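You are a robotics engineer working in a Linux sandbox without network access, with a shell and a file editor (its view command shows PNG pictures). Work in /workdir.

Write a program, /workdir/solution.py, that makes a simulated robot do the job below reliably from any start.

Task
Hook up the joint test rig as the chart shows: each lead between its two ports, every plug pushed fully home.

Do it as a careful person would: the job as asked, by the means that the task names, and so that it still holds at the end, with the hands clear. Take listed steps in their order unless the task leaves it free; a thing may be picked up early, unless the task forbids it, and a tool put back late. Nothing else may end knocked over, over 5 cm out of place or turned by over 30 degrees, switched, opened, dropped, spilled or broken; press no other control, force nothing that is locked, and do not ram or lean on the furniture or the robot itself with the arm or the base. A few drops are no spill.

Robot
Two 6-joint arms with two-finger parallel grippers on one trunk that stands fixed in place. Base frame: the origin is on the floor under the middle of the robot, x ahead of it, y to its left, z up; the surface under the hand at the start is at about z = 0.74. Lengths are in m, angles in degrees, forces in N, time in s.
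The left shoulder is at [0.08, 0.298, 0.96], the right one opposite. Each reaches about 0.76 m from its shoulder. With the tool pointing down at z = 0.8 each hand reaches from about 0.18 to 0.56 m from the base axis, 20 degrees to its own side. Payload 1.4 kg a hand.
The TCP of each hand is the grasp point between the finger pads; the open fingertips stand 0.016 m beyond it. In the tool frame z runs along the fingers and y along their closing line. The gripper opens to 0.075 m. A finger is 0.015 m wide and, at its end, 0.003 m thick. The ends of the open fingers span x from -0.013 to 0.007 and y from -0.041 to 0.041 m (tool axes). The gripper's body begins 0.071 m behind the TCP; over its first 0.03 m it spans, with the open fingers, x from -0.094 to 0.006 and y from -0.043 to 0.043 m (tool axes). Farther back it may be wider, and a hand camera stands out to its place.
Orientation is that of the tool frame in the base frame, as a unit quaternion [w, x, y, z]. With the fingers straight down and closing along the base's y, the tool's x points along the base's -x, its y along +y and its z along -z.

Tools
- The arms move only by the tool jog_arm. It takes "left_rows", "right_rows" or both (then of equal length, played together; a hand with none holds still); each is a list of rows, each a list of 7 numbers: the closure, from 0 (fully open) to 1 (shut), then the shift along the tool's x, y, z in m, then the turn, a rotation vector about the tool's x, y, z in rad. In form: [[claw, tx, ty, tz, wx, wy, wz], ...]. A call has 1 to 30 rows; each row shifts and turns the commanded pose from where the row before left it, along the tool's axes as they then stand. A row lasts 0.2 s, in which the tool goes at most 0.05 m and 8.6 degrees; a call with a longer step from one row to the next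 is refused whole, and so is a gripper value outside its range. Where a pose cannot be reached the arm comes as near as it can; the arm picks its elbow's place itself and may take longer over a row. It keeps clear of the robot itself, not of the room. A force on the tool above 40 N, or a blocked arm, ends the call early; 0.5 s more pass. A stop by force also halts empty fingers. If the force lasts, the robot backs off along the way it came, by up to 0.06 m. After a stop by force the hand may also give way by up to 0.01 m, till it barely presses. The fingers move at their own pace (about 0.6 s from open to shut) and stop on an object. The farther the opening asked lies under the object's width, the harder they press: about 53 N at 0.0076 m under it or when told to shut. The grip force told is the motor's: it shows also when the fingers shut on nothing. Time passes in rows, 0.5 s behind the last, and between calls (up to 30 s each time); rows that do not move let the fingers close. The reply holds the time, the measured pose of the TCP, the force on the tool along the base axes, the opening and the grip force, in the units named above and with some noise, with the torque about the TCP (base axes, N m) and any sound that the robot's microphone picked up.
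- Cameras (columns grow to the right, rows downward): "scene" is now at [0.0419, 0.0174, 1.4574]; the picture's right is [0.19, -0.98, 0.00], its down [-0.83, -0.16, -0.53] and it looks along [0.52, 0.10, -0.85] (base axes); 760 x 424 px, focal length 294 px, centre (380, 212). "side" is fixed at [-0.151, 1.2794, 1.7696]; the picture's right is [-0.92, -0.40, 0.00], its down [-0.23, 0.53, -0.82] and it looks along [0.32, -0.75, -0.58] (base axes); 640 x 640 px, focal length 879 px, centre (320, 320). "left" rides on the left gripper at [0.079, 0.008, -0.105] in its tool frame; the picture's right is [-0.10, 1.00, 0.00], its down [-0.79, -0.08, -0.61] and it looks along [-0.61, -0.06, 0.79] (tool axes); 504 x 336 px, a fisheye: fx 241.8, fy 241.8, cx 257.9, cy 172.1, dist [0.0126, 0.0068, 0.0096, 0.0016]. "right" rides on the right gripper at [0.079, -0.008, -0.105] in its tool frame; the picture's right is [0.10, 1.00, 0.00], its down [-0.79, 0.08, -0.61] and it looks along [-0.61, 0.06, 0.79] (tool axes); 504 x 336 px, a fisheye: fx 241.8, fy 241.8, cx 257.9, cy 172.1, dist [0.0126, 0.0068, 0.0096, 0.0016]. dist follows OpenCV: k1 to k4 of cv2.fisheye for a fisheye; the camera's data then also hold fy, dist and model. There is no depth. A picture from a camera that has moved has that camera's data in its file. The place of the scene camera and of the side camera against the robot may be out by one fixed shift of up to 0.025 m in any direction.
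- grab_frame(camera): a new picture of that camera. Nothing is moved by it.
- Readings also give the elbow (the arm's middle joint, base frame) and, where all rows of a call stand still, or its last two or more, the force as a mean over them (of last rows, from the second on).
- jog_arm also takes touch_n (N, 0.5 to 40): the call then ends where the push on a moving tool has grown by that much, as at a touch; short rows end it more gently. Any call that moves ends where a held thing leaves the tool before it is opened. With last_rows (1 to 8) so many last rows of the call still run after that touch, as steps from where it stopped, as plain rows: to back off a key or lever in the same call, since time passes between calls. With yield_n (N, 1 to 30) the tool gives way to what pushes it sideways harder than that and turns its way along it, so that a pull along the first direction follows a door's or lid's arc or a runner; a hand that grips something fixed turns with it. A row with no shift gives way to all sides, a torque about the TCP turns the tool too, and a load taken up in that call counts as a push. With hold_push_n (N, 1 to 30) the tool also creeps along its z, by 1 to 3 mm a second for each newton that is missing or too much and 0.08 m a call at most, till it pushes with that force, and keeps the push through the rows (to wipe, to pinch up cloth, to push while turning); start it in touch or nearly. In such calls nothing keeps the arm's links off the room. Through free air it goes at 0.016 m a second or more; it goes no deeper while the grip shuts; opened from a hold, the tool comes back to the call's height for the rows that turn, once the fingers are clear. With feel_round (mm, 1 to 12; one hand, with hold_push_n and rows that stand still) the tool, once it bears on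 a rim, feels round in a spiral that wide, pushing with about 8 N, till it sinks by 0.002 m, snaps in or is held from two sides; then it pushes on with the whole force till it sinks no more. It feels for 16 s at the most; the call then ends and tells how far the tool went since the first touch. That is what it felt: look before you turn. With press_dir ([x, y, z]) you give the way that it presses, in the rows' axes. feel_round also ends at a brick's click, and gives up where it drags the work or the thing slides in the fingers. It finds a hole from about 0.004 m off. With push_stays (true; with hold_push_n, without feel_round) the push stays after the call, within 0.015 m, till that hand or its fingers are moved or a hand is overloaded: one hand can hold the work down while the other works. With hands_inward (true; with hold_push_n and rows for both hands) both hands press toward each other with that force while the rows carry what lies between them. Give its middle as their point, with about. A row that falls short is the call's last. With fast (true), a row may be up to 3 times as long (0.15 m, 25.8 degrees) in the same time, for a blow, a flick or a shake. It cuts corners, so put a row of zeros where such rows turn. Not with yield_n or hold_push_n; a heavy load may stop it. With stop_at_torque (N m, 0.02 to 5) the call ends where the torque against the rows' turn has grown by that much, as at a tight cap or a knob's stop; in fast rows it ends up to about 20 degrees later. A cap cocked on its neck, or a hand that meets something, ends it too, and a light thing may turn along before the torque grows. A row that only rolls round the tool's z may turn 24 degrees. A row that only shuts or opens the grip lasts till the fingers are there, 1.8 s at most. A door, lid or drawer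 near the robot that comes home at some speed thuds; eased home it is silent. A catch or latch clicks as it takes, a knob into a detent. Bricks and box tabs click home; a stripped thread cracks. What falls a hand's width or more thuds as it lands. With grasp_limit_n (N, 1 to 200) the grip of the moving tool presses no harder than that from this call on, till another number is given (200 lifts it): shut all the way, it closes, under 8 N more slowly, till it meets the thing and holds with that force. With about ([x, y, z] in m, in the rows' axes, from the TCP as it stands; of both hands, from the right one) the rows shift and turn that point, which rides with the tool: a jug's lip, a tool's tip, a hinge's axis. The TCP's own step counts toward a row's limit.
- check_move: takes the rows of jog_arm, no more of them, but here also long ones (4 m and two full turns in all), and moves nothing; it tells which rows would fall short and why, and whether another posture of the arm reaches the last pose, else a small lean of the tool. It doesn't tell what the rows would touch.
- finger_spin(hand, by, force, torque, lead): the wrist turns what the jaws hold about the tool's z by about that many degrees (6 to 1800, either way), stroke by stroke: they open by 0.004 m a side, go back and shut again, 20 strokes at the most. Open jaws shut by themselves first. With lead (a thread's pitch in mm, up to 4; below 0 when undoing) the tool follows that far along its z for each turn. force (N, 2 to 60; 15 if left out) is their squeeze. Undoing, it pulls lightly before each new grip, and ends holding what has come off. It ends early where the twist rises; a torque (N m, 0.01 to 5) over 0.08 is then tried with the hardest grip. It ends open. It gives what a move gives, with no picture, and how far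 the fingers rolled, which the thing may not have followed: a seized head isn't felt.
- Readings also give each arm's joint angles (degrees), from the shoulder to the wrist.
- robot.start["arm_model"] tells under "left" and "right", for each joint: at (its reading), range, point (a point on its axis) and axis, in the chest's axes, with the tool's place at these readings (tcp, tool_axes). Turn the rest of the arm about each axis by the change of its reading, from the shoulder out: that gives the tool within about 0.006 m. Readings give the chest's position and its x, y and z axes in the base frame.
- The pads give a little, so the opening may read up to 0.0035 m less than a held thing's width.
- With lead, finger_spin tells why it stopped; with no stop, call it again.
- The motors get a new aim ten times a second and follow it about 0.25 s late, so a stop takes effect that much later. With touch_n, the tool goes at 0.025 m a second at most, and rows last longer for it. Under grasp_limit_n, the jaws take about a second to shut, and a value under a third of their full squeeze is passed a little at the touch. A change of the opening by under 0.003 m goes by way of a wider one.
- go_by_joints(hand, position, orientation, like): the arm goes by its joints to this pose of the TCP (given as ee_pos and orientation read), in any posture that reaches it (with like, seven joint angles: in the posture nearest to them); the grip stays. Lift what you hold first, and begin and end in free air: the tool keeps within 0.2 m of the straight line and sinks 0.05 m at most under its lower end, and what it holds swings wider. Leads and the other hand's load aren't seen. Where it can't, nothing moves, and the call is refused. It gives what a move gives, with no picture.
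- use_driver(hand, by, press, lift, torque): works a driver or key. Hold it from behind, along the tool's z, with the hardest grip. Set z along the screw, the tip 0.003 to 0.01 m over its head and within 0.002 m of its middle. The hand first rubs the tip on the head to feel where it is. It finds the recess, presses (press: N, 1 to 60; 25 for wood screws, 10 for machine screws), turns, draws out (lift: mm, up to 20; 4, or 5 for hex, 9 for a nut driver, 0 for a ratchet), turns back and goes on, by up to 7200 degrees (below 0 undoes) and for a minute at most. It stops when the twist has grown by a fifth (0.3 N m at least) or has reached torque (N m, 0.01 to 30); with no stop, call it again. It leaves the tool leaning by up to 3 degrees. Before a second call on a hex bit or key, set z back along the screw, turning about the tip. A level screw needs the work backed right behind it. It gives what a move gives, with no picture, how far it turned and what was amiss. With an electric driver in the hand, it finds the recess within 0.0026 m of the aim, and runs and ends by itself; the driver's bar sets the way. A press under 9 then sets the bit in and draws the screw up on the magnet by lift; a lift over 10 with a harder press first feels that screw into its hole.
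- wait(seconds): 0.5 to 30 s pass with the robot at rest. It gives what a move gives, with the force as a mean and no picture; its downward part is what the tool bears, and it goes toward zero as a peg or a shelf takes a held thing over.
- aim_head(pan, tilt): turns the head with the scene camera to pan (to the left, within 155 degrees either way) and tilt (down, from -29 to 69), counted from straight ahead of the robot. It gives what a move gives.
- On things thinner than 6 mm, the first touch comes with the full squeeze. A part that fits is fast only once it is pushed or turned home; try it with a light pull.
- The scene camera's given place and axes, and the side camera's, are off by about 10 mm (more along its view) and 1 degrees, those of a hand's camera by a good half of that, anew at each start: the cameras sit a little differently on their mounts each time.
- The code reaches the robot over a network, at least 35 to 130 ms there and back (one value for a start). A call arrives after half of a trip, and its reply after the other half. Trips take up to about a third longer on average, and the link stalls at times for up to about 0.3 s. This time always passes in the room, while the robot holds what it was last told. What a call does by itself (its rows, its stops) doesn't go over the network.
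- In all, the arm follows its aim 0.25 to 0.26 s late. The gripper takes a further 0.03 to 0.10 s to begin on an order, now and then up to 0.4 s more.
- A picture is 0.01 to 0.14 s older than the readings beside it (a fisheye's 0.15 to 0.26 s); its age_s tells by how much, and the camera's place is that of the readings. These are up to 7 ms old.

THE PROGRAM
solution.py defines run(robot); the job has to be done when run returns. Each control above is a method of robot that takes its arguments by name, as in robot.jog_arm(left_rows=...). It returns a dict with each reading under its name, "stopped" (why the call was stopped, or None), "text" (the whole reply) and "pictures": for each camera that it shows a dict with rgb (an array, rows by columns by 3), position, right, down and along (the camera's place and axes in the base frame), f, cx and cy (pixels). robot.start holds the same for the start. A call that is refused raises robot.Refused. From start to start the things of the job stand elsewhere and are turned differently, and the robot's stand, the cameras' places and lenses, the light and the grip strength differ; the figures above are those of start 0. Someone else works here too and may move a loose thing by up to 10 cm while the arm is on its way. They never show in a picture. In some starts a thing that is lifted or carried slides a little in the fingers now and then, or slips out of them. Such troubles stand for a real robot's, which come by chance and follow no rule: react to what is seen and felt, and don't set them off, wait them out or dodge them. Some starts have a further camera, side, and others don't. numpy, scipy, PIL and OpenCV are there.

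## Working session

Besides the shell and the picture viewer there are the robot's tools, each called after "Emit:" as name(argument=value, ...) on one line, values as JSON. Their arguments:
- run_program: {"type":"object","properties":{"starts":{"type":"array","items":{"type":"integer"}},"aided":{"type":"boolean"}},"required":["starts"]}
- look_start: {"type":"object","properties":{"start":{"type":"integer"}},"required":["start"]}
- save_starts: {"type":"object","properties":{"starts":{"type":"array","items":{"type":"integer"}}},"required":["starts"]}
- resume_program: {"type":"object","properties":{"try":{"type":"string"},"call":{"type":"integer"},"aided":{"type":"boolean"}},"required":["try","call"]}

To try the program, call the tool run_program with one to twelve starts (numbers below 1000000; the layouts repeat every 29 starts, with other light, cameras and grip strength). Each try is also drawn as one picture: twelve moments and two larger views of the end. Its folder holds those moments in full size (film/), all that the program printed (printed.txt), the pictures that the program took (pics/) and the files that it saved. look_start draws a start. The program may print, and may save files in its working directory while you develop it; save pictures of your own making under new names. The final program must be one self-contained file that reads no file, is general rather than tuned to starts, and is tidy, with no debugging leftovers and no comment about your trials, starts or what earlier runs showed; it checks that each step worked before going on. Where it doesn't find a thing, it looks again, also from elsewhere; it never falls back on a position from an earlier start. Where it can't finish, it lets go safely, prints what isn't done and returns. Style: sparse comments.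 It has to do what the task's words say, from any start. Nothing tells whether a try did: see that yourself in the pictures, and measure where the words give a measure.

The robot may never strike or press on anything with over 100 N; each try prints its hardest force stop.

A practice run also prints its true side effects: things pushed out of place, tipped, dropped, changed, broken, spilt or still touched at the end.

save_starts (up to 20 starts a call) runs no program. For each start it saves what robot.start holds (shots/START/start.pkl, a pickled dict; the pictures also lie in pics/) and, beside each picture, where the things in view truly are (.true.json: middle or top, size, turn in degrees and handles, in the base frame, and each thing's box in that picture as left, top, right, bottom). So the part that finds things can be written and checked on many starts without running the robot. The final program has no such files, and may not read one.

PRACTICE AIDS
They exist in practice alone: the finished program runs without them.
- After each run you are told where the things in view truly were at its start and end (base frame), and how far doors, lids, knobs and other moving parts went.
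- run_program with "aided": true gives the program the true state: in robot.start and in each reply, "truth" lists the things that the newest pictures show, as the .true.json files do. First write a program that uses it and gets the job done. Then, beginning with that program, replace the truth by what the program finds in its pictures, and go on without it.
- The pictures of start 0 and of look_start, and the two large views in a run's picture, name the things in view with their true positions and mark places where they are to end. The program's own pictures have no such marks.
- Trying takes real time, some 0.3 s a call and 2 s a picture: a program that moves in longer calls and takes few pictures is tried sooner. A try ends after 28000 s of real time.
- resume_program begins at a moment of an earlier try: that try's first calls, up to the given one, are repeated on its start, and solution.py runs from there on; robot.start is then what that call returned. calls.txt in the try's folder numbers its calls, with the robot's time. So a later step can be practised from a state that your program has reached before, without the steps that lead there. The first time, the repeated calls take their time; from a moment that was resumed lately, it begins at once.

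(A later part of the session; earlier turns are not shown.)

```bash
cd /workdir && cat src/c_fingers.py src/d_plugs.py
```

```text
# ---------------------------------------------------------------- the fingers, as the hand camera sees them

FINGER_LEVELS = np.array([14.5, 2.5, -9.5, -21.5, -33.5]) * MM
FINGER_BACK = 6.25 * MM
FINGER_THICKNESS = np.array([2.45, 4.7, 6.6, 10.9, 16.1]) * MM
FINGER_FRONT = np.array([-5.2, -16.1, -24.1, -31.5, -39.5]) * MM


def finger_corners(opening, sign):
    inner = sign * opening / 2
    back = [(FINGER_BACK, inner + sign * t, z) for t, z in zip(FINGER_THICKNESS, FINGER_LEVELS)]
    front = [(x, inner, z) for x, z in zip(FINGER_FRONT, FINGER_LEVELS)]
    return np.array(back[::-1] + [(FINGER_BACK, inner, FINGER_LEVELS[0])] + front)


def fit_mount(picture, mount, opening):
    """The camera's true pose on the tool, from the outline of the open fingers, and the share of it that was met."""
    points, ways = [], []
    for sign in (1, -1):
        corners = finger_corners(opening, sign)
        for a, b in zip(corners, corners[1:]):
            p, w = along_line(a, b, 3 * MM, 0.8 * MM)
            points.append(p)
            ways.append(sign * w)
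    points, ways = np.vstack(points), np.vstack(ways)

    def model(x):
        return inverse(pose(x[:3]) @ mount @ pose(axes=rotation(x[3:])))

    T = inverse(mount)
    _, normals = picture.normals(apply(T, points), ways @ T[:3, :3].T)
    shifts = np.array(list(itertools.product(np.arange(-15, 15.1, 1.5) * MM, repeat=3)))
    pixels = picture.project(apply(T, points - shifts[:, None]))
    bright = np.log(picture.rgb.mean(2) + 20)
    step = picture.sample(pixels - 2 * normals, bright) - picture.sample(pixels + 2 * normals, bright)
    score = np.clip(step, 0, 0.5).sum(1) - 0.1 * np.sum((shifts / (4 * MM)) ** 2, axis=1)
    x = np.r_[shifts[np.argmax(score)], 0, 0, 0]
    for reach in (5, 3, 2):
        marks = Marks()
        marks.add_edges(picture, model(x), points, ways, -np.ones((len(points), 3)), reach, 0.4, 0.15)
        x, _ = marks.solve(picture, model, x, np.diag([4.5 * MM] * 3 + [0.45 * DEG] * 3) ** 2, 0.8 * reach)
    return inverse(model(x)), np.sum(np.abs(marks.errors(picture, model(x))) < 0.8) / len(points)


def gripper_mask(picture, mount, opening):
    mask = np.zeros_like(picture.free)
    parts = [np.array([(x, y, -49 * MM) for x in np.linspace(-95, 8, 9) * MM
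                       for y in np.linspace(-1, 1, 7) * (opening / 2 + 22 * MM)]
                      + [(8 * MM, y, -85 * MM) for y in (-0.05, 0, 0.05)])]
    for sign in (1, -1):
        corners = finger_corners(opening, sign)
        base = np.array([(FINGER_BACK, sign * (opening / 2 + 21 * MM), z) for z in (-45 * MM, -62 * MM)])
        parts += [np.vstack([corners[1:8], corners[1] * (1, 0, 1) + (0, sign * opening / 2, 0)]),
                  np.vstack([base, corners[:2], corners[7:], (-60 * MM, sign * opening / 2, -49 * MM)])]
    for part in parts:
        hull = cv2.convexHull(np.round(picture.project(apply(inverse(mount), part))).astype(np.int32))
        cv2.fillConvexPoly(mask, hull, 1)
    return mask


# ---------------------------------------------------------------- plugs and cables
# Plug frame: origin in the middle of the body's front face, x along the nose, z up.

BODY_LENGTH, HALF_WIDTH, NOSE_LENGTH, RELIEF_RADIUS = 31 * MM, 8.35 * MM, 12 * MM, 3.9 * MM
LEAD_COLOURS = {'orange': (190, 108, 26), 'green': (48, 110, 62), 'grey': (128, 132, 141),
                'yellow': (170, 146, 28), 'blue': (40, 100, 166)}
BODY = np.array([(x, a * (HALF_WIDTH - inset - cut_y), b * (HALF_WIDTH - inset - cut_z))
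                 for x, inset in ((0, 1.3 * MM), (-MM, 0), (-28.3 * MM, 0), (-BODY_LENGTH, 2.2 * MM))
                 for a in (1, -1) for b in (1, -1) for cut_y, cut_z in ((0, 2.4 * MM), (2.4 * MM, 0))])
OWN, OTHERS, BLACK, BRIGHT = range(4)
# Points on the body's top, on the strain relief, round it, on the cable and ahead of the nose.
PROBES = [np.array(group) * MM for group in (
    [(x, 0, 6) for x in (-6, -12, -18, -24)], [(x, 0, 0) for x in (-34, -36, -38)], [(-38, -11, 0), (-38, 11, 0), (-50, 0, 0)],
    [(x, 0, -1) for x in (-46, -49)], [(x, 0, 0) for x in (18, 22, 26)])]
MIDDLE = pose((-BODY_LENGTH / 2, 0, 0))
MAT_POINTS = np.array([(x, y, 0) for x in np.arange(-0.28, -0.01, 0.006) for y in np.arange(-0.28, 0.38, 0.006)])


def chroma(rgb):
    rgb = np.asarray(rgb, np.float32)
    return np.stack([rgb[..., 0] - rgb[..., 1], rgb[..., 2] - rgb[..., 1]], -1) / (rgb.sum(-1, keepdims=True) + 30)


def sort_colours(picture):
    """Gives the picture a map for each lead's colour and one for black, all judged against the mat."""
    pixels = picture.project(apply(inverse(picture.camera), MAT_POINTS))
    seen = picture.sample(pixels)[picture.is_free(pixels)]
    mat = np.array(MAT_COLOUR, np.float32)
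    if len(seen) > 30:
        likely = np.linalg.norm(chroma(seen) - chroma(mat), axis=1) < 0.07
        mat = np.median(seen[likely], axis=0) if likely.sum() > 20 else mat
    balanced = picture.rgb * (np.array(MAT_COLOUR, np.float32) / mat)
    tint = chroma(balanced) - chroma(MAT_COLOUR)
    bright = balanced.mean(2) / np.mean(MAT_COLOUR)
    picture.layers = {}
    picture.maps = {'black': np.clip((0.65 - balanced.max(2) / max(MAT_COLOUR)) / 0.25, 0, 1)}
    for colour, rgb in LEAD_COLOURS.items():
        way = chroma(rgb) - chroma(MAT_COLOUR)
        share = tint @ way / (way @ way)
        aside = np.linalg.norm(tint - share[..., None] * way, axis=2)
        if colour == 'grey':
            match = np.clip(3 - share, 0, 1) * np.clip(2 - aside / 0.03, 0, 1) * np.clip((bright - 0.45) / 0.2, 0, 1)
        else:
            match = np.clip(2 - aside / (0.02 + 0.06 * np.abs(share)), 0, 1)
        picture.maps[colour] = (np.clip(2 * share - 0.4, 0, 1) * match).astype(np.float32)
    # Where orange or yellow blends into the mat it passes through grey.
    warm = cv2.dilate(picture.maps['orange'] + picture.maps['yellow'], np.ones((5, 5), np.uint8))
    picture.maps['grey'] *= np.clip(1 - 2 * warm, 0, 1)
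    picture.maps['orange'] *= 1 - picture.maps['yellow']
    if picture.dist is None:
        for low, high in BULK[:-1]:
            corners = picture.project(apply(inverse(picture.camera), list(itertools.product(*zip(low, high)))))
            for name in picture.maps:
                if name == 'black' or low[0] > 0:
                    cv2.fillConvexPoly(picture.maps[name], cv2.convexHull(np.round(corners).astype(np.int32)), 0)


def plug_outline(eye, spacing=2 * MM):
    """Points and directions round the body's silhouette, seen from eye (in the plug's frame)."""
    view = unit(BODY.mean(0) - eye)
    across = unit(np.cross(view, [0.3, 0.5, 0.8]))
    rays = BODY - eye
    flat = np.column_stack([rays @ across, rays @ np.cross(view, across)]) / (rays @ view)[:, None]
    corners = BODY[cv2.convexHull((1e3 * flat).astype(np.float32), clockwise=False, returnPoints=False)[:, 0]]
    sides = np.roll(corners, -1, axis=0) - corners
    lengths = np.linalg.norm(np.cross(sides, view), axis=1)
    ends = np.cumsum(lengths)
    along = np.arange(spacing / 2, ends[-1], spacing)
    index = np.searchsorted(ends, along)
    return corners[index] + sides[index] * (1 - (ends[index] - along) / lengths[index])[:, None], unit(sides[index])


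def layers(picture, colour):
    """Four maps in one: this lead, the other leads, black, and the log of brightness."""
    if colour not in picture.layers:
        others = np.max([picture.maps[name] for name in LEAD_COLOURS if name != colour], axis=0)
        picture.layers[colour] = np.dstack([picture.maps[colour], others, picture.maps['black'], np.log(picture.rgb.mean(2) + 20)])
    return picture.layers[colour]


def score_plug(picture, colour, plugs):
    """How much like a plug the picture is at each of several like poses (in the rig frame); 1 at best."""
    views = inverse(picture.camera) @ plugs
    eye = inverse(views[0])[:3, 3]
    points, ways = plug_outline(eye, 3 * MM)
    outward = unit(np.cross(ways, points - eye)) * max(1.5 * MM, 1.5 * np.linalg.norm(eye) / picture.focal[0])
    groups = [points - outward, points + outward, points + 3 * outward, *PROBES]
    pixels = picture.project(np.vstack(groups) @ np.swapaxes(views[:, :3, :3], 1, 2) + views[:, None, :3, 3])
    values = picture.sample(pixels, layers(picture, colour))
    values[~picture.is_free(pixels), :3] = (0, 1, 0)
    inner, outer, far, top, relief, beside, cable, ahead = np.split(values, np.cumsum([len(g) for g in groups[:-1]]), axis=1)

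    def differs(a, b):
        return np.clip(np.abs(a[..., BRIGHT] - b[..., BRIGHT]) / 0.12 - 0.4, 0, 1)

    own, hidden = np.concatenate([inner, top, top], axis=1)[..., [OWN, OTHERS]].mean(1).T
    body = own + 0.7 * np.minimum(hidden, np.minimum(own, 1 - own))
    # On a ground of the plug's own tint, a step in brightness has to do as its border.
    spill = outer[..., OWN] * (1 - far[..., OWN] * differs(inner, outer))
    dark = np.maximum(relief[..., BLACK].mean(1) - beside[..., BLACK].mean(1),
                      0.4 * (relief[..., OTHERS] * (1 - relief[..., OWN])).mean(1))
    tail = 0.8 * dark + 0.2 * cable[..., OWN].mean(1)
    if colour != 'grey':
        return (body - spill.mean(1)) * (0.55 + 0.45 * tail)
    # The metal nose is grey too, and so are the stripes on the mat.
    stripe = (ahead[..., OWN] * (1 - differs(ahead, top[:, :3]))).mean(1)
    sides = (points[:, 0] < -2 * MM) | (np.abs(points[:, 1]) > 5 * MM)
    return (body - spill[:, sides].mean(1) - 0.3 * stripe) * (0.42 + 0.58 * tail)


def seek_plug(picture, colour, point, pivot=-BODY_LENGTH / 2, shifts=(0, -3, 3, -6, 6, -9, 9)):
    """The best level plug of this colour that has x = pivot on its axis near point: (score, pose)."""
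    def best_of(point, yaws, shifts):
        offsets = np.array(list(itertools.product(shifts, repeat=2))) * MM
        found = []
        for yaw in yaws:
            plugs = np.tile(flat_pose(*point, yaw) @ pose((-pivot, 0, 0)), (len(offsets), 1, 1))
            plugs[:, :2, 3] += offsets
            scores = score_plug(picture, colour, plugs)
            found.append((scores.max(), plugs[np.argmax(scores)]))
        return max(found, key=lambda item: item[0])

    score, plug = best_of(point, np.arange(0, 360, 15) * DEG, shifts)
    if score < 0.25:
        return score, plug
    return best_of(apply(plug, (pivot, 0, 0)), yaw_of(plug) + np.arange(-12, 13, 4) * DEG, (0, -1, 1, -2, 2, -3, 3))


def search_plug(picture, colour, plug, covariance, random):
    """The likeliest pose near plug, whose shift and turn about its middle have this covariance."""
    information = np.linalg.inv(covariance)
    best, top = np.zeros(6), -1
    for scale in (1.2, 0.5, 0.2):
        batches = best + scale * random.multivariate_normal(np.zeros(6), covariance, (30, 60))
        batches[:, :, 3:] = batches[:, :1, 3:]
        batches[0] = best + (batches[0] - batches[0, 0])
        for steps in batches:
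            scores = score_plug(picture, colour, plug @ MIDDLE @ small_poses(steps) @ inverse(MIDDLE))
            scores -= 0.008 * np.einsum('ni,ij,nj->n', steps, information, steps)
            if scores.max() > top:
                best, top = steps[np.argmax(scores)], scores.max()
    return plug @ MIDDLE @ small_pose(best) @ inverse(MIDDLE)


def body_middle(plug):
    return (plug @ MIDDLE)[:3, 3]


def find_plugs(picture, colour):
    """All that might be lying plugs of a colour in the picture, as (score, pose), the best first."""
    x, y = np.meshgrid(np.arange(-0.32, -0.005, 2 * MM), np.arange(-0.42, 0.48, 2 * MM), indexing='ij')
    grid = np.stack([x, y, np.full_like(x, HALF_WIDTH)], -1)
    pixels = picture.project(apply(inverse(picture.camera), grid))
    own, _, black, _ = cv2.split(picture.sample(pixels, layers(picture, colour)) * picture.is_free(pixels)[..., None])

    def blur(image, sigma):
        return cv2.GaussianBlur(image, (0, 0), sigma)

    def peaks(image, least):
        found = np.argwhere((image == cv2.dilate(image, np.ones((9, 9)))) & (image > least))
        return [grid[tuple(peak)] for peak in sorted(found, key=lambda peak: -image[tuple(peak)])[:7]]

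    found = [seek_plug(picture, colour, point) for point in peaks(blur(own, 3) - 0.7 * blur(own, 9), 0.25)]
    reliefs = (blur(black, 1.2) - 2 * blur(black, 5)) * np.minimum(5 * blur(own, 5), 1)
    found += [seek_plug(picture, colour, point, -BODY_LENGTH - 5 * MM, (0, -2, 2)) for point in peaks(reliefs, 0.12)]
    plugs = []
    for score, plug in sorted(found, key=lambda item: -item[0]):
        if score > 0.35 and all(np.linalg.norm(body_middle(plug) - body_middle(p)) > 16 * MM for _, p in plugs):
            plugs.append((score, plug))
    return plugs


def relief_outline(eye):
    """The arc where the black strain relief stands out against the body's rear face; none from the front."""
    if eye[0] > -BODY_LENGTH - 0.25 * np.linalg.norm(eye):
        return np.zeros((0, 3)), np.zeros((0, 3))
    angles = np.arctan2(eye[2], eye[1]) + np.linspace(-65, 65, 9) * DEG
    ring = np.column_stack([0 * angles, np.cos(angles), np.sin(angles)])
    return RELIEF_RADIUS * ring - (BODY_LENGTH, 0, 0), np.cross([1, 0, 0], ring)


def add_border(marks, picture, colour, layer, view, outline, reach):
    """Marks where one of a lead's layers falls off, near an outline at the pose view (in the camera's frame).

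    Gives how many points of the outline are not hidden."""
    points, ways = outline
    if not len(points):
        return 0
    pixels, normals = picture.normals(apply(view, points), ways @ view[:3, :3].T)
    offsets = np.arange(-reach - 2, reach + 2.1, 0.5)
    values = picture.sample(pixels[:, None] + offsets[:, None] * normals[:, None], layers(picture, colour))
    share, bright = values[..., layer], values[..., BRIGHT]
    ground = picture.sample(pixels + (reach + 5) * normals, layers(picture, colour))[:, layer, None] * (layer == OWN)
    step = np.clip(np.abs(bright[:, :-6] - bright[:, 6:]) / 0.25, 0, 0.8)
    fall = cv2.blur(share[:, :-6] - share[:, 6:] * (1 - ground * step), (3, 1))
    best = np.argmax(fall * np.exp(-0.5 * (offsets[3:-3] / (1.5 * reach)) ** 2), axis=1)
    strength = fall[np.arange(len(best)), best]
    cables = np.max([picture.maps[name] for name in LEAD_COLOURS if name not in (colour, 'grey')], axis=0)
    shown = (picture.sample(pixels - 1.5 * normals, cables) < 0.5) & picture.is_free(pixels)
    pixels = pixels + offsets[3:-3][best, None] * normals
    profile = picture.sample(pixels[:, None] + np.arange(-2.5, 2.6, 0.5)[:, None] * normals[:, None])
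    change = profile[:, 0] - profile[:, -1]
    size = np.linalg.norm(change, axis=1)
    share = np.einsum('nsc,nc->ns', profile - profile[:, -1:], change) / np.maximum(size, 1)[:, None] ** 2
    pixels = pixels + (0.5 * np.clip(share, 0, 1).sum(1) - 2.75)[:, None] * normals
    keep = (strength > 0.4) & (size > 10) & shown & picture.is_free(pixels)
    marks.add(points[keep], pixels[keep], normals[keep], 0.6 + 15 / size[keep])
    return shown.sum()


def fit_plug(picture, colour, view, prior, start=None, reaches=(4, 2.5, 1.5)):
    """Refines a plug's pose in the camera's frame; prior is the covariance of its shift and turn about its middle.

    Gives the pose, its covariance, and the shares of the body's and of the relief's outline that were met."""
    def model(step):
        return view @ MIDDLE @ small_pose(step) @ inverse(MIDDLE)

    x = np.zeros(6) if start is None else pose_step(inverse(view @ MIDDLE) @ start @ MIDDLE)
    for reach in reaches:
        marks, eye = Marks(), inverse(model(x))[:3, 3]
        body = plug_outline(eye, 1.5 * MM)
        shown = add_border(marks, picture, colour, OWN, model(x), body, reach)
        count = len(marks.points)
        add_border(marks, picture, colour, BLACK, model(x), relief_outline(eye), reach)
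        x, covariance = marks.solve(picture, model, x, prior, 1.2 * reach, swell=0.3)
    met = np.abs(marks.errors(picture, model(x))) < 1
    return model(x), covariance, met[:count].sum() / max(shown, 0.6 * len(body[0])), met[count:].sum() / 9
```

```bash
cd /workdir && cat src/e_arm.py src/f_grips.py src/g_plan.py
```

```text
# ---------------------------------------------------------------- an arm

JOINTS = [0, 1, 3, 4, 5, 6]
STIFFNESS = np.array([80.0, 80, 80, 10, 10, 10])
FRICTION_LAG = np.array([0.38, 1.25, 1.0, 0.8, 0.62, 0.55]) * DEG
SAG = np.array([0, -0.12, 0, -0.2, 0, 0]) * DEG
DITHER = np.array([0.5, 1.2, -0.9, 0.9, 0.7, 0.7]) * DEG
FULL_OPENING = 75 * MM


def hand_axes(yaw, tilt):
    """Fingers down, then leaning forward by tilt, with forward turned by yaw."""
    return rotation([0, 0, yaw]) @ rotation([0, -tilt, 0]) @ np.diag([-1.0, 1, -1])


class Chain:
    def __init__(self, start, side):
        model = start['arm_model'][side]
        chest = pose(start['chest position'], Rotation.from_matrix(np.transpose(start['chest axes'])).as_matrix())
        self.zero = np.radians(model['at'])[JOINTS]
        self.limits = np.radians(model['range'])[JOINTS]
        self.points = apply(chest, np.array(model['point'])[JOINTS])
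        self.axes = unit(np.array(model['axis'])[JOINTS] @ chest[:3, :3].T)
        self.tool = chest @ pose(model['tcp'], Rotation.from_matrix(np.transpose(model['tool_axes'])).as_matrix())

    def forward(self, q):
        """The tool's pose and the Jacobian of its origin."""
        T, axes, points = np.eye(4), [], []
        turns = Rotation.from_rotvec(self.axes * (q - self.zero)[:, None]).as_matrix()
        for axis, point, turn in zip(self.axes, self.points, turns):
            axes.append(T[:3, :3] @ axis)
            points.append(apply(T, point))
            T = T @ pose(point - turn @ point, turn)
        T = T @ self.tool
        return T, np.vstack([np.cross(axes, T[:3, 3] - points).T, np.transpose(axes)])

    def solve(self, goal, q):
        """Joint angles for a tool pose, near q, and by how much they miss it (m)."""
        for _ in range(40):
            T, J = self.forward(q)
            error = np.r_[goal[:3, 3] - T[:3, 3], rotation_vector(goal[:3, :3] @ T[:3, :3].T)]
            if np.abs(error).max() < 2e-6:
                break
            step = np.linalg.solve(J.T @ J + 1e-5 * np.eye(6), J.T @ error)
            q = np.clip(q + step * min(1, 0.3 / np.abs(step).max()), *self.limits.T)
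        return q, np.linalg.norm(error * [1, 1, 1, 0.2, 0.2, 0.2])


def read_pose(reply, side):
    w, x, y, z = reply[side + '_orientation']
    return pose(reply[side + '_ee_pos'], Rotation.from_quat([x, y, z, w]).as_matrix())


class Trouble(Exception):
    """A step did not work; the caller tries again or gives up."""


class Tracker:
    """Kalman filter for the rig's place (x, y, z, yaw) and the joints' offsets, as one hand camera sees them."""

    def __init__(self, chain, rig):
        self.chain = chain
        self.state = np.r_[rig[:3, 3], yaw_of(rig), np.zeros(6)]
        self.covariance = np.diag([20 * MM, 20 * MM, 4 * MM, 2.5 * DEG] + [0.8 * DEG] * 3 + [3 * DEG] * 3) ** 2
        self.last = None
        self.locked = False
        self.random = np.random.default_rng(0)

    def rig(self, state=None):
        return flat_pose(*(self.state if state is None else state)[:4])

    def tool(self, q, state=None):
        state = self.state if state is None else state
        return inverse(self.rig(state)) @ self.chain.forward(q + state[4:])[0]

    def joints(self, tool, near):
        q, miss = self.chain.solve(self.rig() @ tool, near + self.state[4:])
        return q - self.state[4:], miss

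    def update(self, picture, q, mount, taken):
        """The camera's pose in the rig frame, and whether the picture confirmed it."""
        if self.last is not None:
            moved = np.linalg.norm(q - self.last)
            drift = np.array([0.15, 0.15, 0.15, 0.3, 0.3, 0.3]) * DEG * np.sqrt(0.05 + 4 * moved)
            self.covariance[4:, 4:] += np.diag(drift ** 2)
        self.last = q
        camera = self.tool(q) @ mount
        slope = np.column_stack([pose_step(inverse(camera) @ self.tool(q, self.state + step) @ mount) / 1e-5
                                 for step in 1e-5 * np.eye(10)])
        prior = slope @ self.covariance @ slope.T + np.diag([0.3 * MM] * 3 + [0.1 * DEG] * 3) ** 2
        support, step, left = fit_rig(picture, camera, prior, np.zeros(6), taken)
        needed = 0.5 if self.locked else 0.7
        for _ in range(3 if self.locked else 6):
            if support > needed + 0.1:
                break
            start = search_rig(picture, camera, (4 if self.locked else 1) * prior, self.random)
            fit = fit_rig(picture, camera, prior, start, taken)
            if fit[0] > support + 0.02:
                support, step, left = fit
        if support < needed:
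            return camera, 0
        gain = self.covariance @ slope.T @ np.linalg.inv(prior)
        self.state = self.state + gain @ step
        self.covariance = self.covariance - gain @ (prior - left) @ gain.T
        self.locked = True
        return camera @ small_pose(step), support


class Arm:
    """Moves one arm in the rig frame, allowing for its soft and sticky joints."""

    def __init__(self, robot, side):
        self.robot, self.side = robot, side
        self.sign = 1 if side == 'left' else -1
        self.chain = Chain(robot.start, side)
        self.tracker = None
        self.claw = 0.0
        self.lag = np.zeros(6)
        self.heard = ''
        self.parked = False
        self.note(robot.start)
        picture = Picture(robot.start['pictures'][side])
        self.given_mount = inverse(self.reading) @ picture.given
        self.mount, _ = fit_mount(picture, self.given_mount, self.opening)
        self.command, self.aim = self.reading, self.q

    def note(self, reply):
        self.reply = reply
        self.reading = read_pose(reply, self.side)
        self.q = self.chain.solve(self.reading, np.radians(reply[self.side + '_joint angles'])[JOINTS])[0]
        self.opening = reply[self.side + '_gripper_width']
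        self.heard += ''.join(line for line in reply['text'].splitlines() if line.startswith('heard'))

    def park(self):
        """Goes aside through free air; this also fixes the commanded pose."""
        goal = pose((0.28, 0.42 * self.sign, 1.0), hand_axes(0, 10 * DEG))
        x, y, z, w = Rotation.from_matrix(goal[:3, :3]).as_quat()
        self.note(self.robot.go_by_joints(hand=self.side, position=goal[:3, 3].tolist(), orientation=[w, x, y, z]))
        self.command, self.aim, self.lag = goal, self.q, np.zeros(6)
        self.parked = True

    def play(self, commands):
        """Sends joint commands, one to a row."""
        self.parked = False
        rows = []
        for q in commands:
            step = pose_step(inverse(self.command) @ self.chain.forward(q + SAG)[0])
            count = int(max(np.linalg.norm(step[:3]) / 0.048, np.linalg.norm(step[3:]) / (8.3 * DEG))) + 1
            first = self.command
            for k in range(1, count + 1):
                goal = first @ small_pose(step * k / count)
                rows.append([float(self.claw), *pose_step(inverse(self.command) @ goal).tolist()])
                self.command = goal
        for first in range(0, len(rows), 30):
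            self.note(self.robot.jog_arm(**{self.side + '_rows': rows[first:first + 30]}))
            if self.reply['stopped']:
                self.command, self.aim, self.lag = self.reading, self.q, np.zeros(6)
                raise Trouble(self.reply['stopped'])

    def tool(self):
        return self.tracker.tool(self.q)

    def shoulder(self):
        return apply(inverse(self.tracker.rig()), self.chain.points[0])

    def ease(self, tool):
        """How far (rad) the joints stay from their limits and from a stretched elbow at this pose."""
        x, y = apply(self.tracker.rig(), tool[:3, 3])[:2] - self.chain.points[0, :2]
        turn = np.arctan2(y, x)
        yaw = np.arctan2(-tool[0, 1], tool[1, 1])
        q, miss = self.tracker.joints(tool, np.array([turn, 0.5, 1.7, 0.5, 1.57, np.clip(turn - yaw, -1.8, 1.8)]))
        margins = np.r_[q - self.chain.limits[:, 0], self.chain.limits[:, 1] - q, q[2] - 52 * DEG]
        return margins.min() if miss < MM else -1.0

    def path(self, goal, speed, strict):
        """Joint angles along a straight line from the present aim."""
        first = self.tracker.tool(self.aim)
        turn = rotation_vector(first[:3, :3].T @ goal[:3, :3])
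        shift = goal[:3, 3] - first[:3, 3]
        count = int(max(np.linalg.norm(shift) / (0.2 * speed), np.linalg.norm(turn) / (6 * DEG))) + 1
        path = [self.aim]
        for share in np.arange(1, count + 1) / count:
            q, miss = self.tracker.joints(pose(share * shift) @ first @ pose(axes=rotation(share * turn)), path[-1])
            path.append(q)
        if strict and miss > 2 * MM:
            raise Trouble('out of reach')
        return path[1:]

    def move(self, *goals, speed=0.15, strict=True):
        """Follows straight lines, each joint's command running ahead by its friction."""
        commands, here, before = [], self.q, self.aim
        try:
            for goal in goals:
                for q in self.path(goal, speed, strict):
                    commands.append(q + FRICTION_LAG * np.clip((q - here) / (0.15 * DEG), -1, 1))
                    here = self.aim = q
        except Trouble:
            self.aim = before
            raise
        self.lag = np.zeros(6)
        self.play(commands + [commands[-1]] * 2 + [self.aim])

    def creep(self, goal, gain=0.7):
        """One short, exact step: the command runs ahead by what the joints fell short on the steps before."""
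        before, self.aim = self.aim, self.tracker.joints(goal, self.aim)[0]
        way = np.sign(self.aim - self.q) * (np.abs(self.aim - self.q) > 0.2 * DEG)
        lag = self.lag + gain * (before - self.q) * np.any(self.lag)
        lag = np.where(way * lag < 0.6 * FRICTION_LAG * np.abs(way), 0.85 * way * FRICTION_LAG, lag)
        self.lag = np.clip(lag, -2 * FRICTION_LAG, 2 * FRICTION_LAG)
        self.play([before + (self.aim - before) * share + self.lag for share in (0.4, 0.8, 1)])

    def set_opening(self, opening):
        self.claw = 1 - opening / FULL_OPENING

    def grip(self, opening):
        self.set_opening(opening)
        self.aim, self.lag = self.q, np.zeros(6)
        self.play([self.aim] * 4)

    def pressing(self, tool, force, point):
        """The command that holds the tool at this pose while it pushes with force at point (rig frame)."""
        self.aim, _ = self.tracker.joints(tool, self.aim)
        T, jacobian = self.chain.forward(self.aim + self.tracker.state[4:])
        axes = self.tracker.rig()[:3, :3]
        wrench = np.r_[axes @ force, axes @ np.cross(point - tool[:3, 3], force)]
        return self.aim + jacobian.T @ wrench / STIFFNESS

    def shake(self, commands):
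        """Plays commands with a fading shake on top, which frees the joints from their friction."""
        sizes = np.linspace(1.0, 0.8, len(commands))
        rows = [q + (-1) ** k * size * DITHER for k, (q, size) in enumerate(zip(commands, sizes))]
        self.play([row for row in rows for _ in range(2)] + [commands[-1]] * 2)

    def look(self, taken):
        picture = Picture(self.robot.grab_frame(camera=self.side)['pictures'][self.side])
        whole = picture.free
        picture.free = whole & 1 - cv2.dilate(gripper_mask(picture, self.mount, self.opening), np.ones((5, 5), np.uint8))
        self.q = self.chain.solve(picture.given @ inverse(self.given_mount), self.q)[0]
        picture.expected = self.tool() @ self.mount
        picture.camera, picture.support = self.tracker.update(picture, self.q, self.mount, taken)
        sort_colours(picture)
        picture.free = whole & 1 - gripper_mask(picture, self.mount, self.opening + 2 * MM)
        return picture


# ---------------------------------------------------------------- ways to hold a plug

def hand_points():
    """Points on the outside of the hand with its fingers a little open, in the tool frame."""
    fingers = [finger_corners(28 * MM, sign) for sign in (1, -1)]
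    fingers += [(corners[1:] + corners[:-1]) / 2 for corners in fingers]
    body = itertools.product(np.linspace(-95, 8, 8), np.linspace(-43, 43, 7), (-49, -70, -100))
    camera = itertools.product((30, 50, 70, 92), (-18, 0, 18), (-120, -95))
    return np.vstack(fingers + [np.array([*body, *camera]) * MM])


HAND_POINTS = hand_points()


def clearance(tool, seated):
    """The least distance from the hand to the rig and to the plugs that are in it."""
    boxes = np.array(BULK + [((-0.06, PORTS[name] - HALF_WIDTH, 0.024), (0, PORTS[name] + HALF_WIDTH, PORT_Z + HALF_WIDTH))
                             for name in seated])
    points = apply(tool, HAND_POINTS)[:, None]
    return np.maximum(boxes[:, 0] - points, points - boxes[:, 1]).max(2).min()


def cables_near(picture, colour, plug):
    """For each lead, how much of it shows at the points of PATCH round this plug."""
    view = inverse(picture.camera) @ plug
    pixels = picture.project(apply(view, PATCH))
    maps = {name: picture.sample(pixels, picture.maps[name]) * picture.is_free(pixels) for name in LEAD_COLOURS}
    for name, part in ((colour, BODY), ('grey', NOSE)):
        mask = np.ones_like(picture.free)
        hull = cv2.convexHull(np.round(picture.project(apply(view, part))).astype(np.int32))
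        cv2.fillConvexPoly(mask, hull, 0)
        cv2.polylines(mask, [hull], True, 0, 3)
        maps[name] *= picture.sample(pixels, mask, cv2.INTER_NEAREST)
    maps[colour][:, np.abs(PATCH[0, :, 1]) < HALF_WIDTH] = 0
    return maps


class Grip:
    """A way to hold a plug, with the fingertips' lowest corner at x = corner in the plug's frame."""

    def __init__(self, corner, tilt, flipped=False, tail=False):
        self.axes = hand_axes(np.pi * flipped, tilt)
        self.tip = np.array([corner, 0, (3 if tail else 5.5) * MM - HALF_WIDTH])
        self.tail = tail
        self.inserts = tilt > 30 * DEG and not flipped and not tail
        self.opening = (17 if tail else 27) * MM
        self.widths = np.array([2.5, 9] if tail else [14.5, 17.5]) * MM
        self.cost = abs(corner + 19 * MM) / (20 * MM) + abs(tilt - 35 * DEG) * 2.5 if self.inserts else 0.5 + flipped + tail
        along = (PATCH[:, 0, 0] - corner) * (-1 if flipped else 1)
        self.rows = (along > -14 * MM * np.tan(tilt) - MM) & (along < 11 * MM + 12 * MM * np.tan(40 * DEG - tilt))
        self.tool = self.on(np.eye(4))

    def on(self, plug):
        """The hand's pose on a plug; it follows the plug's pitch part of the way."""
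        heading = flat_pose(*plug[:3, 3], yaw_of(plug))
        pitch = -np.arcsin(plug[2, 0])
        axes = heading[:3, :3] @ rotation([0, self.inserts * np.clip(pitch, -10 * DEG, 20 * DEG), 0]) @ self.axes
        tip = apply(heading, rotation([0, pitch, 0]) @ (self.tip * (1, 0, 0)) + self.tip * (0, 0, 1))
        return pose(tip - axes @ (FINGER_BACK, 0, FINGER_LEVELS[0]), axes)

    def covered(self, cables):
        """How much cable lies where the fingers have to go: on the plug, left of it and right of it."""
        y = PATCH[0, :, 1]
        strips = [np.abs(y) < 5 * MM] + [np.abs(y - sign * (self.opening / 2 + 1.5 * MM)) < 3.1 * MM for sign in (1, -1)]
        return [np.sort(cables[self.rows][:, strip].mean(1))[-3:].mean() for strip in strips]

    def clutter(self, cables):
        above, left, right = self.covered(cables)
        return 0.6 * (left + right) + 0.8 * above + 5 * min(above, max(left, right)) + 2 * min(left, right)


NOSE = np.array(list(itertools.product((0, NOSE_LENGTH), (-6 * MM, 6 * MM), (-5 * MM, 5 * MM))))
PATCH = np.array([[(x, y, 7) for y in np.arange(-18, 18.1, 1.5)] for x in np.arange(-60, 16, 1.5)]) * MM
GRIPS = ([Grip(x * MM, tilt * DEG) for x, tilt in ((-19, 35), (-15, 35), (-23, 35), (-27, 35), (-19, 44))]
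         + [Grip(x * MM, 10 * DEG) for x in (-21, -12, -29)]
         + [Grip(x * MM, tilt * DEG, flipped=True) for x, tilt in ((-10, 10), (-20, 10), (-12, 35))]
         + [Grip(-42.5 * MM, 35 * DEG, tail=True), Grip(-33.5 * MM, 3 * DEG, flipped=True, tail=True)])


# ---------------------------------------------------------------- the plan
# A lead that is put in comes to lie on whatever is in front of its ports. So the leads go in one by one,
# in the order that covers the fewest loose plugs, and a plug that would be covered is first laid aside.

PLACES = np.array([(x, y, HALF_WIDTH) for x in (-0.075, -0.1, -0.125, -0.15, -0.18, -0.21, -0.235)
                   for y in np.arange(-0.33, 0.395, 0.01)])
PLUG_AXIS = np.array([(x * MM, 0, 0) for x in (21, 7, -7, -23)])
# A connected cable's course, plain and crossed: distance from the rig, and width as a share of that at the ports.
COURSES = {False: np.array([(0, 0.09, 0.14, 0.18, 0.2, 0.205), (1, 1, 0.8, 0.5, 0.2, 0)]),
           True: np.array([(0, 0.06, 0.09, 0.12, 0.15, 0.175), (1, 1, 0.7, 0, 0.22, 0)])}
DETOUR = 2.0


def ramp(value, start, end):
    return np.clip((value - start) / (end - start), 0, 1)


def lying(middle, yaw):
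    return flat_pose(*middle, yaw) @ inverse(MIDDLE)


def link_cost(lead, crossed, colour, middles):
    """The cost of a plug of this colour lying inside the lead's loop, round which its cable would then wrap."""
    first, second = (PORTS[port] for port in CHART[lead])
    inside = np.abs(2 * middles[:, 1] - first - second) < abs(first - second) * np.interp(-middles[:, 0], *COURSES[crossed])
    return inside * (0.7 if second * PORTS[CHART[colour][1]] > 0 else 1.8)


def hazard(lead, crossed, colour, axes):
    """The cost of plugs of this colour lying along these axes while the lead is connected."""
    first, second = (PORTS[port] for port in CHART[lead])
    depth, width = (np.interp(np.linspace(0, 5, 40), np.arange(6), row) for row in COURSES[crossed])
    points = np.vstack([np.column_stack([-depth, (first + second + sign * width * (first - second)) / 2]) for sign in (1, -1)])
    distance = np.linalg.norm(axes[:, :, None, :2] - points, axis=3).min(1)
    cover = ramp(distance, 0.032, 0.012) * np.interp(points[:, 0], (-0.09, -0.05), (3, 6))
    return cover.max(1) + link_cost(lead, crossed, colour, axes.mean(1))


@functools.cache
def place_hazard(lead, crossed, colour):
    return hazard(lead, crossed, colour, PLACES[:, None] + PLUG_AXIS)


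def reach_cost(arm, tool, seated=()):
    room = clearance(tool, seated)
    ease = arm.ease(tool) if room > MM else -1
    return np.inf if ease < 2 * DEG else 1.5 * ramp(ease, 25 * DEG, 0) ** 2 + 2 * ramp(room, 5 * MM, 0)


def grip_cost(arm, plug, grip, cables, seated):
    failed = sum(0.5 + 1.5 * (tried is grip) + 0.5 * (other is arm) for other, tried in plug.failures)
    return grip.cost + failed + grip.clutter(np.max(list(cables.values()), axis=0)) + reach_cost(arm, grip.on(plug.pose), seated)


class Reach:
    """What it costs an arm to get at each port and at each of PLACES."""

    def __init__(self, arm):
        self.ports = {port: reach_cost(arm, pose(port_point(port)) @ GRIPS[0].tool) for port in PORTS}
        self.places = np.array([reach_cost(arm, lying(place, 0) @ GRIPS[0].tool) for place in PLACES])


class Plan:
    """Chooses the next step from a head picture."""

    def __init__(self, reaches, scene, loose, seated, moves):
        self.reaches, self.scene, self.loose, self.seated, self.moves = reaches, scene, loose, seated, moves
        self.cables = {plug: cables_near(scene, plug.colour, plug.pose) for plug in loose}
        self.taking, self.moving, self.rest = map(functools.cache, (self.taking, self.moving, self.rest))
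        self.starts = {}
        for plug in loose:
            for port in self.free_ports(plug.colour):
                cost, crossed = self.start_cost(plug, port)
                if cost < self.starts.get((plug.colour, crossed), [np.inf])[0]:
                    self.starts[plug.colour, crossed] = cost, plug, port

    def free_ports(self, colour):
        return [port for port in CHART[colour] if port not in self.seated]

    def partner(self, plug):
        """The lead's other plug if it is loose, and where that end is."""
        for other in self.loose:
            if other is not plug and other.colour == plug.colour:
                return other, other.middle
        ends = [port_point(port) - (0.03, 0, 0) for port in CHART[plug.colour] if port in self.seated]
        return None, ends[0] if ends else plug.middle + (0.01, 0, 0)

    def taking(self, arm, plug, inserts):
        return min(grip_cost(arm, plug, grip, self.cables[plug], self.seated) for grip in GRIPS if grip.inserts == inserts)

    def holding(self, arm, plug):
        cost = self.taking(arm, plug, True)
        return cost if cost < 0.5 else min(cost, self.taking(arm, plug, False))

    def seating(self, plug, port):
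        """The cost of getting this plug into this port, and the arm that can do it in one go, if any."""
        options = [(self.taking(arm, plug, True) + reach.ports[port], arm) for arm, reach in self.reaches.items()]
        if min(cost for cost, _ in options) > DETOUR:
            options.append((DETOUR + min(self.holding(arm, plug) for arm in self.reaches), None))
        return min(options, key=lambda option: option[0])

    def start_cost(self, plug, port):
        """The cost of finishing a lead by beginning with this plug and port, and whether it then lies crossed."""
        partner, end = self.partner(plug)
        last = next(other for other in CHART[plug.colour] if other != port)
        crossed = bool((plug.middle[1] - end[1]) * (PORTS[port] - PORTS[last]) < 0)
        cost = self.seating(plug, port)[0] + 0.3 * crossed
        if partner:
            cost += min(self.seating(partner, last)[0], 8) + 15 * max(0, np.hypot(end[0] + 0.03, end[1] - PORTS[port]) - 0.22)
            cost += 1.5 * ((plug.middle[1] - end[1]) * (PORTS[port] - end[1]) < 0)
            cost += ramp(abs(end[1] - PORTS[port]), 0.035, 0.015) * np.interp(end[0], (-0.15, -0.07), (1, 4))
        return cost, crossed

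    def moving(self, plug):
        """The cost of laying this plug at each of PLACES, as things lie now."""
        x, y, _ = PLACES.T
        distance = np.linalg.norm(PLACES - plug.middle, axis=1)
        costs = 1 + 0.3 * self.moves[plug.colour] + 3 * distance + ramp(distance, 0.03, 0.015)
        costs += np.interp(x, (-0.235, -0.18, -0.1, -0.075), (0.6, 0.2, 0, 0.15))
        bare = cv2.erode(self.scene.maps['grey'], np.ones((7, 7), np.uint8))
        ground = np.maximum(layers(self.scene, plug.colour)[..., OTHERS], 0.3 * bare)
        patch = np.array(list(itertools.product(range(-30, 25, 4), range(-16, 17, 4), [-5]))) * MM
        costs += 10 * self.scene.sample(self.scene.project(apply(inverse(self.scene.camera), PLACES[:, None] + patch)), ground).mean(1)
        for port in self.seated:
            costs += ramp(np.abs(y - PORTS[port]), 0.035, 0.015) * np.interp(x, (-0.18, -0.1), (0, 4))
        for lead in CHART:
            if not self.free_ports(lead):
                costs += link_cost(lead, False, plug.colour, PLACES)
        for other in self.loose:
            if other is not plug:
                ahead, aside = x - other.middle[0], np.abs(y - other.middle[1])
                costs += 5 * ramp(aside, 0.05, 0.03) * ramp(np.abs(ahead), 0.075, 0.055)
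                costs += 2 * ramp(aside, 0.03, 0.015) * (ahead > 0)
        _, end = self.partner(plug)
        costs += 15 * np.maximum(0, np.linalg.norm(PLACES - end, axis=1) - 0.2)
        costs += 0.8 * ((plug.middle[1] - end[1]) * (y - end[1]) < 0)
        return costs + np.min([reach.places + reach.ports[port] for reach in self.reaches.values()
                               for port in self.free_ports(plug.colour)], axis=0)

    def staying(self, plug, before):
        axis = apply(plug.pose @ MIDDLE, PLUG_AXIS)[None]
        return sum(hazard(*lead, plug.colour, axis)[0] for lead in before)

    def waiting(self, plug, before):
        """The cost of laying this plug at each of PLACES, to wait there while these leads go in."""
        return self.moving(plug) + sum(place_hazard(*lead, plug.colour) for lead in before)

    def rest(self, before):
        """The cost of the best order of the remaining leads, and that order, as (colour, crossed) each."""
        left = [lead for lead in self.starts if lead[0] not in dict(before)]
        options = []
        for lead in left:
            plugs = [plug for plug in self.loose if plug.colour == lead[0]]
            cost, order = self.rest(before | {lead})
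            cost += self.starts[lead][0] + len(before) * (len(self.free_ports(lead[0])) == 1)
            for plug in plugs:
                cost += min(self.staying(plug, before), self.waiting(plug, before).min())
                cost += sum(min(grip.clutter(self.cables[plug][other]) for grip in GRIPS[:4]) for other, _ in order)
                cost += 0.3 * len(before) * abs(plug.middle[1] - np.mean([PORTS[port] for port in CHART[lead[0]]]))
            options.append((cost, [lead] + order))
        return min(options, default=(0, []))

    def shift(self, plug, costs):
        """The step that lays a plug aside, and its cost."""
        cost, arm = min(((self.holding(arm, plug) + (costs + np.minimum(reach.places, 5)).min(), arm)
                         for arm, reach in self.reaches.items()), key=lambda option: option[0])
        return cost, (arm, plug, None, costs)

    def next_step(self):
        """(arm, plug, port or None, the costs of PLACES for laying it down), or None if nothing can be done."""
        total, order = self.rest(frozenset())
        print('  order', round(float(total), 1), ' '.join(c + '*' * x for c, x in order))
        if not order:
            return None
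        shifts = []
        for index, (colour, _) in enumerate(order):
            for plug in self.loose:
                if plug.colour == colour and len(plug.failures) < 3:
                    costs = self.waiting(plug, order[:index])
                    gain = self.staying(plug, order[:1]) - place_hazard(*order[0], colour)[np.argmin(costs)]
                    if costs.min() < self.staying(plug, order[:index]) and gain > 0.5:
                        shifts.append(self.shift(plug, costs))
        cost, step = min(shifts, key=lambda shift: shift[0], default=(np.inf, None))
        if cost < np.inf:
            return step
        _, plug, port = self.starts[order[0]]
        arm = self.seating(plug, port)[1]
        costs = self.moving(plug) + 4 * np.abs(PLACES[:, 1] - PORTS[port])
        return (arm, plug, port, costs) if arm else self.shift(plug, costs)[1]
```

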